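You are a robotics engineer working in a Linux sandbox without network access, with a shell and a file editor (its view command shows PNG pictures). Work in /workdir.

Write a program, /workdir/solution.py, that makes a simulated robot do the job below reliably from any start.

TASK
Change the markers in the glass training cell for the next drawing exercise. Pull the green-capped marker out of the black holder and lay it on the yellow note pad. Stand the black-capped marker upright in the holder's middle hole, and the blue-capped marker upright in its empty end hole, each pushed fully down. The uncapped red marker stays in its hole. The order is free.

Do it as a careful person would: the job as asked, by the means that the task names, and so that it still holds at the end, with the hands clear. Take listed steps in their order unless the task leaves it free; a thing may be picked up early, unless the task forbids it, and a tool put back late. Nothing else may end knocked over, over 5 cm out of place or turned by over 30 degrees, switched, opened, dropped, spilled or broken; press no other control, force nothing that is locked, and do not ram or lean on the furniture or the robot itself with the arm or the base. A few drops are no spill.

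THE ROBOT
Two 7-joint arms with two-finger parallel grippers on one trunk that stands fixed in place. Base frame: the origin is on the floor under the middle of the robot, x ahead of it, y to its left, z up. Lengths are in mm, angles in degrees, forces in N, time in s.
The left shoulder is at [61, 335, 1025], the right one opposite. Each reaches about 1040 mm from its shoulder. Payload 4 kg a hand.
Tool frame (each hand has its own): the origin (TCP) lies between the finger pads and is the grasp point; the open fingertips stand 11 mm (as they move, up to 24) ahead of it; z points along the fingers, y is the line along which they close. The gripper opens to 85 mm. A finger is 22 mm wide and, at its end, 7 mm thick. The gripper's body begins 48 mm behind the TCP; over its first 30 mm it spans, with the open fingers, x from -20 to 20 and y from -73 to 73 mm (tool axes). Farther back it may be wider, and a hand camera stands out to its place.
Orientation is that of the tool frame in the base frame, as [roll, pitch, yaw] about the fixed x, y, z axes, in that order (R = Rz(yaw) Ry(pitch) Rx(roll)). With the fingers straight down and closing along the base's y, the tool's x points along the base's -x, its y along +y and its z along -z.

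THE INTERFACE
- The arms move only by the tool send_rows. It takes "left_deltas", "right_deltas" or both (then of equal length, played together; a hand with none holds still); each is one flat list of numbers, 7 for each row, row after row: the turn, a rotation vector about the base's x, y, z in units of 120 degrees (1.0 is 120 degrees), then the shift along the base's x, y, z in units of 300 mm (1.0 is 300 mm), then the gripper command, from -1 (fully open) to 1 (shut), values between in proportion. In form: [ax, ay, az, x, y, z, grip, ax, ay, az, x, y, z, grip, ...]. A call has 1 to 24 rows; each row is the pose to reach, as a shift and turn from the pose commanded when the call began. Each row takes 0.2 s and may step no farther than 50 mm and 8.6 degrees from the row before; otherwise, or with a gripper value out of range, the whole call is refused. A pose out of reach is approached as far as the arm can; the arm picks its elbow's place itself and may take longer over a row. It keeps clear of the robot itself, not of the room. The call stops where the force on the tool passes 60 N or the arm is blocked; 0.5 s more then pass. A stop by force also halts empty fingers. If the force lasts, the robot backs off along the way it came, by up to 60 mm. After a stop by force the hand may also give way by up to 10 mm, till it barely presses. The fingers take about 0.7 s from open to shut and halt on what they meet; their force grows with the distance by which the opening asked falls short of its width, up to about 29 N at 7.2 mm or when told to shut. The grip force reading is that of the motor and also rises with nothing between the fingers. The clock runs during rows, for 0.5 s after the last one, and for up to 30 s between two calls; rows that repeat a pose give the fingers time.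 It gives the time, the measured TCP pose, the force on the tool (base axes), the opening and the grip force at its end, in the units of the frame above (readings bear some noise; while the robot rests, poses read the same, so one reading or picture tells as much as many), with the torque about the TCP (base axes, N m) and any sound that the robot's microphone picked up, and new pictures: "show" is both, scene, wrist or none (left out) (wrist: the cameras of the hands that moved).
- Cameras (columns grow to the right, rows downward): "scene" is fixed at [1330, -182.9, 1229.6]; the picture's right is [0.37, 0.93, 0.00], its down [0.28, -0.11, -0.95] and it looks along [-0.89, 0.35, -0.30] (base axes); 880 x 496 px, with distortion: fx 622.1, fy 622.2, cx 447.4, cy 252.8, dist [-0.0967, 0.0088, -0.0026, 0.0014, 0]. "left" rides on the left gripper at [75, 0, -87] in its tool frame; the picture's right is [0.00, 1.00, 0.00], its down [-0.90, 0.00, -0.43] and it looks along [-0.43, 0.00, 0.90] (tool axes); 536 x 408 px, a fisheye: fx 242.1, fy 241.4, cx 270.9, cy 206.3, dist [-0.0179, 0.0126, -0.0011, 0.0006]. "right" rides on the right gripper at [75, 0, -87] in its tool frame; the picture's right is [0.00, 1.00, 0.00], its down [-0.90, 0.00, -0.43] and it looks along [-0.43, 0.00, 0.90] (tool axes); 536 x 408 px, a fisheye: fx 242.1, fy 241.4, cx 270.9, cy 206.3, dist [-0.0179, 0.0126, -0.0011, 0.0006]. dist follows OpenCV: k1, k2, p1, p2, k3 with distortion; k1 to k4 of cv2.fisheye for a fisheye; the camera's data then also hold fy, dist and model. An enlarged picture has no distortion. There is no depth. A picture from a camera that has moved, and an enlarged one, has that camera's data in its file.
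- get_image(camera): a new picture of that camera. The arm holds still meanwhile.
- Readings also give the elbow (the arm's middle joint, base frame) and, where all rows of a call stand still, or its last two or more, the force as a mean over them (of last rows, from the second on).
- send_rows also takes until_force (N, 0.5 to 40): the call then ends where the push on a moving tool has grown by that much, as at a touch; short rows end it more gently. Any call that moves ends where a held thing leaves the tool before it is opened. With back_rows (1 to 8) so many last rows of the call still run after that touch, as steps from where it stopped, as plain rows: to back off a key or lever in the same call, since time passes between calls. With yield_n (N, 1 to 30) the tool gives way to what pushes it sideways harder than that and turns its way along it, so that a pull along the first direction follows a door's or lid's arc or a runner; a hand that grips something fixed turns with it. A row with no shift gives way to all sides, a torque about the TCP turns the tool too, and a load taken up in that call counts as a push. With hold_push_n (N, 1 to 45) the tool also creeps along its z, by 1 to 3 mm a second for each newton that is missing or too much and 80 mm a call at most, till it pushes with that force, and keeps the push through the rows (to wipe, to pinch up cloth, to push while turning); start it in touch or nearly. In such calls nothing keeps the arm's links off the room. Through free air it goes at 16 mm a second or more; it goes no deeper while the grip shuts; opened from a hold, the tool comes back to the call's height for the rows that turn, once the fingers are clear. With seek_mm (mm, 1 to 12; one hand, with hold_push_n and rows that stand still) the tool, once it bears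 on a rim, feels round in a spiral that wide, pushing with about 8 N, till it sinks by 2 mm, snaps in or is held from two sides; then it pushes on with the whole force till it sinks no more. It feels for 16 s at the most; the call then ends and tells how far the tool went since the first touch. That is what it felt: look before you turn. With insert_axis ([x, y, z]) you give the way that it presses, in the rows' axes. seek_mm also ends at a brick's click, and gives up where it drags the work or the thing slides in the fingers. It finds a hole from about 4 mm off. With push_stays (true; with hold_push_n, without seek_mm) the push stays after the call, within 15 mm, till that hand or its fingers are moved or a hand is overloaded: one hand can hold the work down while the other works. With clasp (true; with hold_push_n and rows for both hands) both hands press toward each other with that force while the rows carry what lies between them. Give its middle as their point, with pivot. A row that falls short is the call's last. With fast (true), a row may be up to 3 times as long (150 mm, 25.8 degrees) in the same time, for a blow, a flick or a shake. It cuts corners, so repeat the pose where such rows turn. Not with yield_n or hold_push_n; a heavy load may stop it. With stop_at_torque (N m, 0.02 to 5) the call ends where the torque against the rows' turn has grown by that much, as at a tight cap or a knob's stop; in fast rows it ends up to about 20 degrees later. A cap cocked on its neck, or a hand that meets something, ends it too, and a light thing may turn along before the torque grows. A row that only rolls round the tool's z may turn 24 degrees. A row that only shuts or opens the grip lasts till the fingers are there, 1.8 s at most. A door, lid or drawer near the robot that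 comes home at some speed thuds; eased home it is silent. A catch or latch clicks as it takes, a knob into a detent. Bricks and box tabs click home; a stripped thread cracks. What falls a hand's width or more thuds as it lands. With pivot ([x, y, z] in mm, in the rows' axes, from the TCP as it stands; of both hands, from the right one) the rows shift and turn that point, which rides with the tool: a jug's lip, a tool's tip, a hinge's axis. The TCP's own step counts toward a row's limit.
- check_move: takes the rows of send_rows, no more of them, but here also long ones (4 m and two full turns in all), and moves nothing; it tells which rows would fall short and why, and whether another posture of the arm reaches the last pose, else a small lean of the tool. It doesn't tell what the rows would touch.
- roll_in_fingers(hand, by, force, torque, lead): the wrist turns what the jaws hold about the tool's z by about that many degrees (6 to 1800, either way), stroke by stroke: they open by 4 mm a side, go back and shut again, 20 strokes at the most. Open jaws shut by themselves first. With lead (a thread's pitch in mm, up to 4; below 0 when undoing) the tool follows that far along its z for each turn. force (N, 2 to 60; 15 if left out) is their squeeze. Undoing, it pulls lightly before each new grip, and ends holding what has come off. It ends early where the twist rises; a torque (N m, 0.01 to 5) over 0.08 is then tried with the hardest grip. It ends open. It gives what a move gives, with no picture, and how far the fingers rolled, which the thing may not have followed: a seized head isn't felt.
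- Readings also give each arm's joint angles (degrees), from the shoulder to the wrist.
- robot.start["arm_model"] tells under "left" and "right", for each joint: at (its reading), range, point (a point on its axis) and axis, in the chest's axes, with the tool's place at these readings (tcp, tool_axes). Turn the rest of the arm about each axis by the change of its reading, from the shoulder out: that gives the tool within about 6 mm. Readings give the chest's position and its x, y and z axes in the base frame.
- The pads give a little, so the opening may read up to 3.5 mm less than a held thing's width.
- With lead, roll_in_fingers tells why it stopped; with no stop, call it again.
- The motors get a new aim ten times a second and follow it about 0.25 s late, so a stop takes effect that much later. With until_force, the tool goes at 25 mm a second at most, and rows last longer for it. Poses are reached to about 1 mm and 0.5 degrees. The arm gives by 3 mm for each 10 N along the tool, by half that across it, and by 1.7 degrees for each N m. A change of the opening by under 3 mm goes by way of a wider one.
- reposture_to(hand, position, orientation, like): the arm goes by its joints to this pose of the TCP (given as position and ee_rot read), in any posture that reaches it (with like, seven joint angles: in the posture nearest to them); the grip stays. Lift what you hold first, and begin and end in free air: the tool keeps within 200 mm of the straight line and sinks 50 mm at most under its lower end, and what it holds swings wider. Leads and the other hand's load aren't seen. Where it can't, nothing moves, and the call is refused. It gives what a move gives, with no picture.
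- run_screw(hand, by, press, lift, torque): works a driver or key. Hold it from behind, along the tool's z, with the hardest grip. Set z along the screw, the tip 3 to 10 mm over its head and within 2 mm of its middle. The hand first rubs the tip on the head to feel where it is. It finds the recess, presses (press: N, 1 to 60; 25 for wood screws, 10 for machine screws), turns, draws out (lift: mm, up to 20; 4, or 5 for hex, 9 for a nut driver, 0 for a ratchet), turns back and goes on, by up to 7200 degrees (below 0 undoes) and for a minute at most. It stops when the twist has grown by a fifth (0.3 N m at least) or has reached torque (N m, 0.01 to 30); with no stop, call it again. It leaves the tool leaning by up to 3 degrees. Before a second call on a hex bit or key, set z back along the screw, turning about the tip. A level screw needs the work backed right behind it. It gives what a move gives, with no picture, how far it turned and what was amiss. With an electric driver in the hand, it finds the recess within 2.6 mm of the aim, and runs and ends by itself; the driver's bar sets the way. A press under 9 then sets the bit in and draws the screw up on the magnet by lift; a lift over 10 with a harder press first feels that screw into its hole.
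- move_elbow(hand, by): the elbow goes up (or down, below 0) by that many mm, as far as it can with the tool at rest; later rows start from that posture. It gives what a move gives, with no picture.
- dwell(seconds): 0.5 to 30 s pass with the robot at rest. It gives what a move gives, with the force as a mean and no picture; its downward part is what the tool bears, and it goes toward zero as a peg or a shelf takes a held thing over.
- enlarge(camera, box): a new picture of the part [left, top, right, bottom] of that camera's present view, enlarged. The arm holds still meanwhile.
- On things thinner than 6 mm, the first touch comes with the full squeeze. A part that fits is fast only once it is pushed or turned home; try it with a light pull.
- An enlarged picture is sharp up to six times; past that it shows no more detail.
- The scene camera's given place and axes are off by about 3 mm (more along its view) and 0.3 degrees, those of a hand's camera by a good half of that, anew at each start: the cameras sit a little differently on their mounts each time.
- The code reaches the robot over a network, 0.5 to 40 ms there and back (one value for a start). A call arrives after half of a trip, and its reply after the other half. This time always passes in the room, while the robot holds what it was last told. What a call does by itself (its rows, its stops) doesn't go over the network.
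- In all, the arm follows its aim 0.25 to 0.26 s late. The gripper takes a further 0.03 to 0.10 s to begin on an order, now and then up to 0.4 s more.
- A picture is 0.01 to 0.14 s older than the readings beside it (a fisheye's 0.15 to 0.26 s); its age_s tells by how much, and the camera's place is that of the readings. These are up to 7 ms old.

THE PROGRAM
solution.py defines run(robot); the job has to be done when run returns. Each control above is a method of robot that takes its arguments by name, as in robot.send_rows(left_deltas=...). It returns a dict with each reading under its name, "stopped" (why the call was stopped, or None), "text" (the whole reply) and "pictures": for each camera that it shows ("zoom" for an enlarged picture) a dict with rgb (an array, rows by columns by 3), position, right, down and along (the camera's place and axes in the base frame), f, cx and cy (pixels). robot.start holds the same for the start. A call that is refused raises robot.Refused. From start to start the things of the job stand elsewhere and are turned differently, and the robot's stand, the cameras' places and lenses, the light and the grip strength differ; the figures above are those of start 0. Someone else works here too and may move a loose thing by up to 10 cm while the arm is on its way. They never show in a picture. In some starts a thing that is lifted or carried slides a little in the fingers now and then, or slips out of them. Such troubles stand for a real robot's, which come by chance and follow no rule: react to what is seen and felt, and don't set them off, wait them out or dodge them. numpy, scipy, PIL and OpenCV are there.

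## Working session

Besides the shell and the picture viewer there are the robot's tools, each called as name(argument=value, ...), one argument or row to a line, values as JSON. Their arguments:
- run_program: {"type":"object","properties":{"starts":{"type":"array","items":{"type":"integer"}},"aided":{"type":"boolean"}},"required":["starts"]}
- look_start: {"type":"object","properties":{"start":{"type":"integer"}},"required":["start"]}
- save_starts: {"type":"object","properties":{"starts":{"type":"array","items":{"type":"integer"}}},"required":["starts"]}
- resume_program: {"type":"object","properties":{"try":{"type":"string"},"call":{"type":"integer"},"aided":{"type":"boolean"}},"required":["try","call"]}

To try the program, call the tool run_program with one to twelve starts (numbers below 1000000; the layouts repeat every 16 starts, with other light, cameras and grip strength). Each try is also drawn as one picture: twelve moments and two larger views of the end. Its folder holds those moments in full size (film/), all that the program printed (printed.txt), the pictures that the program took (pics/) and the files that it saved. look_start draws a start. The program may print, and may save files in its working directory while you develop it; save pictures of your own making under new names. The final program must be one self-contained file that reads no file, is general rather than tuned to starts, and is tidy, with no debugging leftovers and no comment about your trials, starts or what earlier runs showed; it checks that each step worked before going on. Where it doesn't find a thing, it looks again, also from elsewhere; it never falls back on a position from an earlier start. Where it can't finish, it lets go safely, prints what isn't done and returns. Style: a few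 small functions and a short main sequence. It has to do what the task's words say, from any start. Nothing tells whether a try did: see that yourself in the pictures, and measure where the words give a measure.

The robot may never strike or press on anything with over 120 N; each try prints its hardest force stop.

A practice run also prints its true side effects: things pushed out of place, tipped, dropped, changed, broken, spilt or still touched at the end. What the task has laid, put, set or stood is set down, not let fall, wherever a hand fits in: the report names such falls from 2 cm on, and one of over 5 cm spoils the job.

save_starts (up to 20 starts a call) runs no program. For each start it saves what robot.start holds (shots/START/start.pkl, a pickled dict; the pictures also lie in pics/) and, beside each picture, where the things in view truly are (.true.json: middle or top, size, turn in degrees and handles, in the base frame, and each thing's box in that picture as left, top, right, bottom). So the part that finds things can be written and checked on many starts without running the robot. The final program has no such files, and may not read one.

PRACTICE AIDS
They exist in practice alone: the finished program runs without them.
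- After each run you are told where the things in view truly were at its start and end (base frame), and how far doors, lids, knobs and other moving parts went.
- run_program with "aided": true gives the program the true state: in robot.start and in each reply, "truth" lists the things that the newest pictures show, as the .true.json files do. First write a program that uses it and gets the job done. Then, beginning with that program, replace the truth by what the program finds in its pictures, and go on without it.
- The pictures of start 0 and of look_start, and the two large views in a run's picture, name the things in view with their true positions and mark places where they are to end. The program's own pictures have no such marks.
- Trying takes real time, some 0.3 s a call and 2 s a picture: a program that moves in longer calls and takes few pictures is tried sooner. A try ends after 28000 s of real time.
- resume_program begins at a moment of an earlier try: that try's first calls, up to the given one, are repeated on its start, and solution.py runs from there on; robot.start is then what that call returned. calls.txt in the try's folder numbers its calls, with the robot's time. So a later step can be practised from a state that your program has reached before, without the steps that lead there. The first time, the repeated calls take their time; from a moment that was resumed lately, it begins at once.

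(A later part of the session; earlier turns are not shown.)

```bash
cd /workdir && ls && cat motion.py
```

```text
aided_main.py
feas.py
kin.py
lib.py
m1.py
m2.py
m3.py
motion.py
pics
runs
sheet.py
shots
show.py
solution.py
start0
t2.py
t3.py
tcell.py
vision.py
import cv2
import numpy as np
from scipy.ndimage import map_coordinates
from scipy.spatial.transform import Rotation as Rot

FLOOR = 845.0                       # height of the cell's floor
HOLDER = np.array([132.0, 60.0, 62.0])
HOLE_X = {"end": -50.0, "middle": -11.5, "red": 27.0}
HOLE_DEPTH = 30.0
PAD, PAD_TOP = (203.0, 136.0, 0), 7.0
LENGTH, RADIUS, CAP_RADIUS = 142.0, 5.75, 6.4
PLUG, BAND, CAP = 16.0, (87.8, 95.2), 101.4      # where the colours change, from a marker's tail
GRIP_AT = 72.0
AJAR, SHUT = 0.25, 1.0
# Balls [x, y, z, radius] that cover a hand, in its tool frame.
HAND = np.array([[0, 19, 8, 12], [0, -19, 8, 12], [0, 30, -25, 17], [0, -30, -25, 17], [0, 48, -60, 22],
                 [0, -48, -60, 22], [0, 0, -72, 30], [0, 0, -115, 42], [-44, 0, -100, 26], [83, 0, -98, 25],
                 [62, 25, -150, 30], [62, -25, -150, 30], [0, 0, -165, 42], [0, 0, -210, 42],
                 [0, 0, -260, 48], [0, 0, -310, 58]], float)
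rng = np.random.default_rng(1)
inv = np.linalg.inv


class Trouble(Exception):
    """A step did not work."""


def frame(x=0, y=0, z=0, yaw=0, pitch=0, roll=0):
    """A 4 x 4 pose, or a stack of them where the arguments are arrays."""
    v = np.stack(np.broadcast_arrays(x, y, z, roll, pitch, yaw), -1).astype(float)
    T = np.tile(np.eye(4), v.shape[:-1] + (1, 1))
    T[..., :3, :3] = Rot.from_euler("xyz", v[..., 3:].reshape(-1, 3), True).as_matrix().reshape(T[..., :3, :3].shape)
    T[..., :3, 3] = v[..., :3]
    return T


def carry(T, points):
    """Points given in the frame (or frames) T, in the base frame."""
    return np.asarray(points, float) @ np.swapaxes(T[..., :3, :3], -1, -2) + T[..., None, :3, 3]


class Arm:
    """Kinematics of one arm, for many postures at once."""

    def __init__(self, start, side):
        model, chest = start["arm_model"][side], np.array(start["chest axes"])
        self.side, self.at = side, np.array(model["at"])
        self.low, self.high = np.array(model["range"]).T
        self.point = start["chest position"] + np.array(model["point"]) @ chest
        self.axis = np.array(model["axis"]) @ chest
        self.axis /= np.linalg.norm(self.axis, axis=1, keepdims=True)
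        self.tool = frame(*(start["chest position"] + np.array(model["tcp"]) @ chest))
        self.tool[:3, :3] = Rot.from_matrix((np.array(model["tool_axes"]) @ chest).T).as_matrix()

    def forward(self, q):
        """Tool poses, joint places and joint axes."""
        T, points, axes = np.tile(np.eye(4), (len(q), 1, 1)), [], []
        for point, axis, angle in zip(self.point, self.axis, np.radians(q - self.at).T[..., None, None]):
            points.append(T[:, :3, :3] @ point + T[:, :3, 3])
            axes.append(T[:, :3, :3] @ axis)
            K = np.zeros((4, 4))
            K[:3, :3], K[:3, 3] = np.cross(np.eye(3), axis), np.cross(point, axis)
            T = T @ (np.eye(4) + np.sin(angle) * K + (1 - np.cos(angle)) * (K @ K))
        return T @ self.tool, np.stack(points, 1), np.stack(axes, 1)

    def solve(self, q, goal, turns=1.0, steps=25):
        """Postures near q that reach the goal poses (their places alone with turns=0), and which do."""
        for _ in range(steps):
            T, points, axes = self.forward(q)
            J = np.concatenate([np.cross(axes, T[:, None, :3, 3] - points) / 300, axes * turns], 2)
            miss = np.c_[(goal - T)[:, :3, 3] / 300, np.cross(T[:, :3, :3], goal[..., :3, :3], axis=-2).sum(-1) * turns / 2]
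            step = (J @ np.linalg.solve(J.swapaxes(1, 2) @ J + 1e-3 * np.eye(6), miss[..., None]))[..., 0]
            step /= np.maximum(1, 2 * np.abs(step).max(1, keepdims=True))
            q = np.clip(q + np.degrees(step), self.low + 8, self.high - 8)
        return q, (np.abs(goal - T)[:, :3] * [50 * turns, 50 * turns, 50 * turns, 1]).max((1, 2)) < 1

    def balls(self, q, held=None):
        """Middles and radii of balls that cover the arm, its hand and a marker in it."""
        T, points, _ = self.forward(q)
        along = np.linspace(0, 1, 7)[1:-1, None]
        parts = [carry(T, HAND[:, :3]), points[:, 3:4]]
        parts += [points[:, a:a + 1] * (1 - along) + points[:, a + 2:a + 3] * along for a in (1, 3)]
        radii = [HAND[:, 3], [65] * 6, [58] * 5]
        if held is not None:
            parts.append(carry(T @ held, [[x, 0, 0] for x in (5, 35, 105, 137)]))
            radii.append([10] * 4)
        return np.concatenate(parts, 1), np.concatenate(radii)


def box_gaps(boxes, middles):
    """Distance of each point from the nearest of the boxes (frame, low corner, high corner)."""
    gaps = np.full(middles.shape[:-1], np.inf)
    for T, low, high in boxes:
        local = (middles - T[:3, 3]) @ T[:3, :3]
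        out = np.maximum(low - local, local - high)
        gaps = np.minimum(gaps, np.linalg.norm(np.maximum(out, 0), axis=-1) + np.minimum(out.max(-1), 0))
    return gaps


def cell_boxes(cell):
    """The cell's floor, side walls, roof, open door and stocked rear part, and the robot's own stand."""
    return [(cell, (-22, -355, -900), (1100, 355, 0)), (cell, (-22, 308, 0), (1100, 355, 800)),
            (cell, (-22, -355, 0), (1100, -308, 800)), (cell, (-22, -355, 690), (1100, 355, 850)),
            (cell @ frame(-18, 306, 0, -15), (-640, -35, 0), (0, 10, 780)),
            (cell, (328, -310, 0), (1100, 310, 65)),
            (frame(), (-80, -450, 0), (150, 450, 900)), (frame(), (-40, -40, 0), (40, 40, 2000))]


class Rig:
    """The robot with what it knows of its surroundings."""

    def __init__(self, robot, cell):
        self.robot, self.now, self.cell = robot, robot.start, cell
        self.arms = {side: Arm(robot.start, side) for side in ("left", "right")}
        self.side, self.holder, self.held, self.grip = "left", None, None, AJAR

    def read(self, what, side=None):
        return np.array(self.now[f"{side or self.side}_{what}"])

    def pose(self):
        return frame(*self.read("position"), *self.read("ee_rot")[::-1])

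    def obstacles(self):
        boxes = cell_boxes(self.cell)
        if self.holder is not None:
            boxes.append((self.holder, HOLDER * (-0.5, -0.5, 0), HOLDER * (0.5, 0.5, 1)))
            boxes += [(self.holder @ frame(HOLE_X[hole]), (-7, -7, 0), (7, 7, 175)) for hole in self.taken]
        return boxes

    def risk(self, q, held=None):
        """How close each posture comes to anything; over 1000 where it would touch."""
        other = "left" if self.side == "right" else "right"
        middles, radii = self.arms[self.side].balls(q, held)
        others, widths = self.arms[other].balls(self.read("joint angles", other)[None])
        apart = (np.linalg.norm(middles[:, :, None] - others[0], axis=-1) - widths).min(-1) - 10
        gaps = np.minimum(box_gaps(self.obstacles(), middles), apart) - radii
        return (np.maximum(30 - gaps, 0) ** 2).sum(1) / 100 + 1000 * (gaps.min(1) < 0)

    def postures(self, ways, tries=24):
        """For each way (poses joined by straight moves): its cost and the best posture at its first pose."""
        arm, ways = self.arms[self.side], np.repeat(np.array(ways), tries, 0)
        now = self.read("joint angles")
        q = rng.uniform((-90, 0, -80, 30, -120, -60, -160), (90, 70, 80, 120, 120, 100, 160), (len(ways), 7))
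        q[::tries] = now
        first, good = q, _ = arm.solve(q, ways[:, 0])
        cost = np.abs(first - now) @ (3, 3, 3, 3, 2, 2, 1) / 100 + 1000 * ~good
        for k in range(ways.shape[1]):
            before, (q, good) = q, arm.solve(q, ways[:, k], steps=6)
            strain = np.maximum(25 - np.minimum(q - arm.low, arm.high - q), 0).sum(1)
            swing = np.maximum(np.abs(q - before).max(1) - 20, 0)
            cost += self.risk(q) / ways.shape[1] + (strain + swing) / 2 + 1000 * ~good
        best = cost.reshape(-1, tries).argmin(1) + np.arange(0, len(ways), tries)
        return cost[best], first[best]

    def route(self, goal, tries=60):
        """Postures on a clear way to the goal posture, along which the tool keeps near the straight line."""
        arm, now = self.arms[self.side], self.read("joint angles")
        ends = arm.forward(np.array([now, goal]))[0]
        legs = int(max(np.abs(goal - now).max() / 35, np.linalg.norm((ends[1] - ends[0])[:3, 3]) / 120)) + 2
        share = np.linspace(0, 1, legs + 1)[:, None]
        bulge = np.sin(np.pi * share) * np.linspace(0, 1, tries)[:, None, None]
        q = now + share * (goal - now) + bulge * rng.normal(0, 30, (tries, 1, 7))
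        aside = bulge * rng.normal(0, 90, (tries, 1, 3))
        line = ends[0, :3, 3] + share * (ends[1] - ends[0])[:3, 3] + aside
        q = arm.solve(q.reshape(-1, 7), frame(*line.reshape(-1, 3).T), turns=0, steps=6)[0].reshape(q.shape)
        q[:, 0], q[:, -1] = now, goal
        fine = q[:, :-1, None] + np.linspace(0.2, 1, 5)[:, None] * np.diff(q, axis=1)[:, :, None]
        risk = self.risk(fine.reshape(-1, 7), self.held).reshape(tries, -1)
        cost = risk.max(1) + risk.mean(1) + np.abs(np.diff(q, axis=1)).sum((1, 2)) / 50 + np.abs(aside).max((1, 2)) / 15
        return cost.min(), q[cost.argmin(), 1:]

    def travel(self, ways):
        """Go by the joints to the first pose of the best of the ways; returns that way."""
        costs, postures = self.postures(ways, max(24, 200 // len(ways)))
        for k in np.argsort(costs)[:6]:
            cost, route = self.route(postures[k])
            if cost + costs[k] < 1000:
                break
        else:
            raise Trouble("no clear way for the arm")
        poses = self.arms[self.side].forward(route)[0]
        poses[-1] = ways[k][0]
        log('travel', self.side, k, round(costs[k], 1), round(cost, 1), len(route))
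        for q, T in zip(route, poses):
            self.now = self.robot.reposture_to(
                hand=self.side, position=T[:3, 3].tolist(), like=q.tolist(),
                orientation=Rot.from_matrix(T[:3, :3]).as_euler("xyz", True).tolist())
            log('   leg', self.now['clock'], q.round(), 'off', np.abs(self.read('joint angles') - q).max().round(1), self.read('position'), self.read('grip_width'), self.now['stopped'])
            if self.now["stopped"]:
                raise Trouble(f"the arm was stopped: {self.now['stopped']}")
        return ways[k]

    def move(self, goal, step=15.0, **options):
        """Move straight to the pose in rows of about that many mm; returns why it was stopped, if it was."""
        here = self.pose()
        shift = (goal - here)[:3, 3]
        turn = Rot.from_matrix(goal[:3, :3] @ here[:3, :3].T).as_rotvec(True)
        count = min(24, int(max(np.linalg.norm(shift) / step, np.linalg.norm(turn) / 4)) + 1)
        rows = [[*(turn * s / 120), *(shift * s / 300), self.grip] for s in np.arange(1, count + 1) / count]
        self.now = self.robot.send_rows(**{self.side + "_deltas": np.ravel(rows).tolist()}, **options)
        log('move', self.now['clock'], goal[:3, 3].round(1), self.read('position'), 'F', self.read('contact_force'), 'w', self.read('grip_width'), self.now['stopped'])
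        return self.now["stopped"]

    def fingers(self, grip):
        self.grip = grip
        self.now = self.robot.send_rows(**{self.side + "_deltas": [0, 0, 0, 0, 0, 0, grip] * 4})
        log('fingers', grip, self.read('position'), 'F', self.read('contact_force'), 'w', self.read('grip_width'), self.read('grasp_force'), self.now['stopped'])
        return float(self.read("grip_width"))

    def look(self):
        self.now = self.robot.dwell(seconds=0.5)
        self.last = self.robot.get_image(camera=self.side)
        return self.last["pictures"][self.side]


def grip_on(lean):
    """The tool's pose in a marker's frame, leaning toward the cap, with the fingertips just clear of a table."""
    a = np.radians(lean)
    return frame(GRIP_AT, 0, 24 * np.cos(a) + 11 * abs(np.sin(a)) + 1.5 - RADIUS, 0, lean, 180)


def log(*a):
    print(*a)
```

```bash
cd /workdir && cat vision.py && cat aided_main.py
```

```text
# ---------------------------------------------------------------- seeing

def project(picture, points):
    """Pixel columns and rows of points, and whether the camera's own hand leaves them in view."""
    x, y, z = np.moveaxis((points - picture["position"]) @ np.array(
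        [picture["right"], picture["down"], picture["along"]]).T, -1, 0)
    r, k = np.hypot(x, y) + 1e-6, picture.get("dist", np.zeros(4))
    angle = np.arctan2(r, z)
    if picture.get("model") == "fisheye":
        scale = angle * np.polyval([*k[3::-1], 1], angle ** 2) / r
    else:
        slope = np.tan(np.minimum(angle, 1.2))
        scale = slope * np.polyval([k[1], k[0], 1], slope ** 2) / r
    free = (y < 0.09 * z) | ((np.abs(x) < 0.09 * z) & (y < 0.62 * z))
    return picture["f"] * scale * x + picture["cx"], picture.get("fy", picture["f"]) * scale * y + picture["cy"], free


def tint(picture, colour):
    """A map of the picture that is about 1 on the colour and 0 on white."""
    rgb = picture["rgb"].astype(np.float32)
    least = rgb.min(2)
    r, g, b = np.moveaxis(rgb / rgb[least >= np.percentile(least, 85)].mean(0), 2, 0) + 0.03
    return {"white": lambda: np.clip(np.minimum(r, np.minimum(g, b)), 0, 1) ** 2,
            "black": lambda: -np.log(np.maximum(r, np.maximum(g, b))) / 1.5,
            "blue": lambda: 1.6 * (b - np.maximum(r, g)) / (b + 0.1),
            "green": lambda: 1.6 * np.minimum(g - r, 3 * (g - b)) / (g + 0.1),
            "red": lambda: 1.6 * (r - np.maximum(g, b)) / (r + 0.1),
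            "yellow": lambda: 3 * (g - b - np.abs(r - g)) / (g + 0.1)}[colour]()


def sample(picture, plane, points, anywhere=False):
    """The map's values at points of the room; nan where they are out of view."""
    column, row, free = project(picture, points)
    return np.where(free | anywhere, map_coordinates(plane, [row, column], order=1, cval=np.nan), np.nan)


def find_cell(pictures):
    """The cell's frame (middle of its front rail, x inward), from its white floor and the rails' yellow strips."""
    step, corner = 5, np.array([100, -1100])
    x, y = np.meshgrid(np.arange(corner[0], 1400, step), np.arange(corner[1], 1100, step))
    from_above = lambda colour: [np.nan_to_num(sample(p, tint(p, colour), np.dstack([x, y, 0 * x + FLOOR + 4]), True))
                                 for p in pictures]
    strips = np.mean([cv2.morphologyEx(m, cv2.MORPH_TOPHAT, np.ones((4, 4))).clip(0, 0.6) for m in from_above("yellow")], 0)
    white = np.mean(from_above("white"), 0)
    found = []
    for yaw in np.arange(-75, 76, 1.5):
        outline = carry(frame(yaw=yaw), [[350, 330, 0], [0, 330, 0], [0, -330, 0], [350, -330, 0]])[:, :2]
        outline = [np.int32(16 * (outline / step + 100))]
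        rails = cv2.polylines(np.zeros((201, 201), np.uint8), outline, False, 255, 1, cv2.LINE_AA, 4)
        floor = cv2.fillPoly(np.zeros((201, 201), np.uint8), outline, 255, shift=4)
        _, score, _, at = cv2.minMaxLoc(cv2.filter2D(strips, -1, rails / rails.sum()) * cv2.filter2D(white, -1, floor / floor.sum()))
        found.append((score, *(corner + step * np.array(at)), yaw))
    score, x, y, yaw = max(found)
    return frame(x, y, FLOOR, yaw) if score > 0.04 else None


def edges(points, across):
    """Pairs of points just inside and just outside of an outline."""
    points, across = np.broadcast_arrays(np.array(points, float), np.array(across, float))
    return np.stack([points - across, points + across], 1)


def marker_edges(gap, standing=False):
    """The edges of a marker's coloured parts (x from its tail to its cap, z toward the camera)."""
    rings = [(CAP, -1, CAP_RADIUS), (BAND[1], 1, RADIUS), (BAND[0], -1, RADIUS)] + [(PLUG, 1, RADIUS)] * (not standing)
    flanks = [(x, CAP_RADIUS) for x in range(106, 140, 8)] + [(np.mean(BAND), RADIUS)] + [(9, 5)] * (not standing)
    return np.concatenate(
        [edges([[x, r * np.sin(a), r * np.cos(a)] for a in (-0.6, -0.2, 0.2, 0.6)], [gap * way, 0, 0]) for x, way, r in rings]
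        + [edges([[x, side * r, 0] for x, r in flanks], [0, side * gap, 0]) for side in (-1, 1)])


def box_edges(size, gap):
    """The upper and lower edges of a box that stands on the origin."""
    outline = [(t, s, 0, s) for t in np.linspace(-0.85, 0.85, 7) for s in (-1, 1)]
    outline += [(s, t, s, 0) for t in np.linspace(-0.75, 0.75, 4) for s in (-1, 1)]
    return np.concatenate([edges([[x * size[0] / 2, y * size[1] / 2, z] for x, y, _, _ in outline],
                                 [[gap * u, gap * v, gap * w] for _, _, u, v in outline])
                           for z, w in ([(0, -1), (size[2], 1)] if size[2] else [(0, 0)])])


def ring_edges(radius, gap):
    around = np.array([[np.cos(a), np.sin(a), 0] for a in np.arange(24) * np.pi / 12])
    return edges(radius * around, gap * around)


def matcher(picture, colour, pairs):
    """A function that tells, from 0 to 1, how well the edges of that colour fit the picture at given frames."""
    plane = tint(picture, colour)

    def match(T):
        seen = sample(picture, plane, carry(T, pairs.reshape(-1, 3)))
        return np.nan_to_num(np.tanh(2 * (seen[:, ::2] - seen[:, 1::2]))).mean(1)
    return match


def fit(match, place, seeds, spread, rounds=14):
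    """The frame place(*values) that matches best, searched for around the seeds, and its score."""
    seeds = np.array(seeds, float).reshape(-1, len(spread))
    if not len(seeds):
        return None, 0.0
    for k in range(rounds):
        scores = np.concatenate([match(place(*part.T)) for part in np.array_split(seeds, len(seeds) // 4000 + 1)])
        best = seeds[np.argsort(-scores)[:25]]
        seeds = np.r_[best, best[rng.integers(len(best), size=500)] + rng.normal(size=(500, len(spread))) * spread * 0.78 ** k]
    return place(*best[0]), scores.max()


def seeds_of(picture, colour, cell, height, step, yaws):
    """Places in the cell at that height that show the colour, each with every one of the yaws."""
    spots = np.mgrid[-20:420:step, -330:330:step, height:height + 1].reshape(3, -1).T
    spots = spots[sample(picture, tint(picture, colour), carry(cell, spots)) > 0.3, :2]
    return np.c_[np.repeat(spots, len(yaws), 0), np.tile(yaws, len(spots))]


def find_holder(picture, cell):
    """The holder's frame: a black box with the red marker standing in it."""
    body = matcher(picture, "black", box_edges(HOLDER, 2))
    red = matcher(picture, "red", np.array([[[HOLE_X["red"], 0, z], [HOLE_X["red"] + x, y, z]] for z in (123, 140, 148)
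                                            for x, y in ((10, 0), (-10, 0), (0, 10), (0, -10))]))
    T, score = fit(lambda T: 1.6 * body(T) + 0.3 * red(T), lambda x, y, yaw: cell @ frame(x, y, 0, yaw) @ frame(-HOLE_X["red"]),
                   seeds_of(picture, "red", cell, 123, 3, range(0, 360, 6)), (4, 4, 4))
    return T, score


def find_pad(picture, cell):
    match = matcher(picture, "yellow", np.r_[box_edges(PAD, 4), box_edges(PAD, 12)])
    T, score = fit(match, lambda x, y, yaw: cell @ frame(x, y, PAD_TOP, yaw),
                   np.mgrid[0:400:12, -280:280:12, 0:180:10].reshape(3, -1).T, (8, 8, 6))
    return T, score


def find_lying(picture, colour, cell):
    """The frame of the marker of that colour where it lies flat in the cell."""
    T, score = fit(matcher(picture, colour, marker_edges(2.7)), lambda x, y, yaw: cell @ frame(x, y, RADIUS, yaw) @ frame(-120),
                   seeds_of(picture, colour, cell, RADIUS, 3.5, range(0, 360, 6)), (3, 3, 3))
    return T, score


def find_standing(picture, colour, hole):
    """The frame of the marker of that colour if it stands in or over the hole."""
    away = hole[:2, 3] - picture["position"][:2]
    place = lambda x, y, z: frame(*hole[:3, 3]) @ frame(x, y, z - HOLE_DEPTH, np.degrees(np.arctan2(*away[::-1])), -90)
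    T, score = fit(matcher(picture, colour, marker_edges(2.7, True)), place,
                   np.mgrid[-4:5:2, -4:5:2, -4:36:2].reshape(3, -1).T, (1, 1, 2))
    return T, score


def find_hole(picture, hole):
    """The frame of an empty hole near where it is expected."""
    T, score = fit(matcher(picture, "black", np.r_[ring_edges(7.5, 0.8), ring_edges(7.5, 2.5)]),
                   lambda x, y: hole @ frame(x, y), np.mgrid[-10:11:1.5, -10:11:1.5].reshape(2, -1).T, (1, 1))
    return T, score


def find_held(picture, colour, expected):
    """The frame of the marker in the fingers, which may have slid or pivoted there."""
    place = lambda x, y, z, pitch: expected @ frame(GRIP_AT + x, y, z, 0, pitch) @ frame(-GRIP_AT)
    seeds = np.mgrid[-30:31:2, -2:3:2, -4:5:4, -24:25:4].reshape(4, -1).T
    rough, score = fit(matcher(picture, colour, marker_edges(2.7)), place, seeds, (2, 1, 2, 2))
    expected = rough
    T, fine = fit(matcher(picture, colour, np.r_[marker_edges(0.8), marker_edges(1.6)]), place, [0, 0, 0, 0], (1.5, 1, 1.5, 1.5))
    return T, score, fine, rough


import pickle
KNOWN = {}
SHOTS = []


def note(reply):
    caps = [t for t in reply.get('truth', []) if t['name'] == 'marker cap']
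    for t in reply.get('truth', []):
        KNOWN[t['name']] = t


def snap(rig, tag, zoom=None):
    pic = rig.look()
    note(rig.last)
    SHOTS.append(dict(tag=tag, pic=pic, tool=rig.pose(), truth=rig.last.get('truth'), held=rig.held, width=rig.read('grip_width')))
    if zoom:
        SHOTS[-1]['zoom'] = rig.robot.enlarge(camera=rig.side, box=zoom)['pictures']['zoom']
    pickle.dump(SHOTS, open('shots.pkl', 'wb'))
    log(tag, [(t['name'], t['centre'], t['yaw'], t['tilt']) for t in rig.last['truth'] if 'marker' in t['name'] and 'centre' in t])


def true_marker(rig, colour):
    t = KNOWN[colour + ' marker']
    caps = np.array([c['centre'] for c in rig.last['truth'] if c['name'] == 'marker cap'])
    d = caps - t['centre']
    d = d[np.argmin(abs(np.linalg.norm(d, axis=1) - 56))]
    return frame(*t['centre'][:2], FLOOR + RADIUS, np.degrees(np.arctan2(d[1], d[0]))) @ frame(-66)


def up(T, mm):
    return frame(z=mm) @ T


def standing(rig, hole):
    return [rig.holder @ frame(HOLE_X[hole], 0, HOLDER[2] - HOLE_DEPTH, yaw, -90) for yaw in range(20, 70, 10)]


def pick(rig, colour, lean):
    T = true_marker(rig, colour) @ grip_on(lean)
    rig.travel([[up(T, 90), T]])
    snap(rig, 'hover ' + colour)
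    T = true_marker(rig, colour) @ grip_on(lean)
    rig.move(up(T, 8))
    rig.move(up(T, -6), 1, until_force=2)
    rig.move(T, 3)
    rig.fingers(SHUT)
    rig.held = inv(grip_on(lean))
    rig.move(up(T, 90))
    snap(rig, 'lifted ' + colour)


def lay(rig, places):
    way = rig.travel([[up(P @ inv(rig.held), 80), P @ inv(rig.held)] for P in places])
    snap(rig, 'over')
    rig.move(up(way[1], 12))
    rig.move(up(way[1], -8), 1, until_force=2)
    rig.fingers(AJAR)
    rig.held = None
    rig.move(way[0])
    snap(rig, 'laid')


def insert(rig, hole):
    ways = [[up(P @ frame(0, 0, 70) @ inv(rig.held), 50), up(P @ inv(rig.held), 45), P @ inv(rig.held)] for P in standing(rig, hole)]
    way = rig.travel(ways)
    snap(rig, 'before ' + hole, [171, 60, 371, 350])
    rig.move(way[1])
    rig.move(up(way[2], 36))
    snap(rig, 'above ' + hole, [221, 230, 321, 350])
    rig.move(up(way[2], 20), 1, until_force=4)
    rig.move(up(way[2], -6), 1.2, until_force=10)
    snap(rig, 'in ' + hole)
    rig.fingers(AJAR)
    rig.held = None
    rig.move(up(way[2], 20) @ frame(z=-70))
    rig.taken.add(hole)
    snap(rig, 'stood ' + hole)


def run(robot):
    note(robot.start)
    h = KNOWN['black marker holder third hole']
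    yaw = (h['yaw'] - 1) % 360 - 180
    cell = frame(*KNOWN['cell door']['pivot'][:2], FLOOR, yaw) @ frame(18, -306.5)
    rig = Rig(robot, cell)
    rig.holder = frame(*h['top'][:2], FLOOR, yaw + 0.6) @ frame(50, 0.3)
    rig.taken = {'end', 'red'}
    work = 'left' if yaw > -20 else 'right'
    rig.side = 'right' if work == 'left' else 'left'
    s = 1 if rig.side == 'left' else -1
    rig.travel([[frame(220, s * y, 1150, a, 0, 180)] for y in (350, 420, 480) for a in (150, 180, 210)])
    rig.side = work
    rig.fingers(AJAR)
    rig.travel([[cell @ frame(60, 60, 250, 0, -15, 180)]])
    snap(rig, 'survey')
    lean = 25
    rig.taken = {'red'}
    way = rig.travel([[up(P @ frame(0, 0, 75) @ grip_on(lean), 20), P @ grip_on(lean), up(P @ grip_on(lean), 50)] for P in standing(rig, 'end')])
    snap(rig, 'green')
    rig.move(way[1], 8)
    rig.fingers(SHUT)
    rig.held = inv(grip_on(lean))
    for k in range(1, 5):
        rig.move(up(way[1], 2 * k), 1)
    rig.move(way[2], 4)
    snap(rig, 'pulled')
    p = KNOWN['note pad']
    lay(rig, [frame(*p['centre'][:2], p['centre'][2] + 3 + RADIUS, a) @ frame(-71) for a in range(0, 360, 30)])
    rig.travel([[cell @ frame(60, 60, 250, 0, -15, 180)]])
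    snap(rig, 'survey')
    pick(rig, 'black', 25)
    insert(rig, 'middle')
    rig.travel([[cell @ frame(60, 60, 250, 0, -15, 180)]])
    snap(rig, 'survey')
    pick(rig, 'blue', -15)
    lay(rig, [cell @ frame(130, 110, RADIUS, a) @ frame(-71) for a in (-90, -100)])
    pick(rig, 'blue', 25)
    insert(rig, 'end')
    rig.travel([[cell @ frame(60, 60, 250, 0, -15, 180)]])
    snap(rig, 'survey')
```

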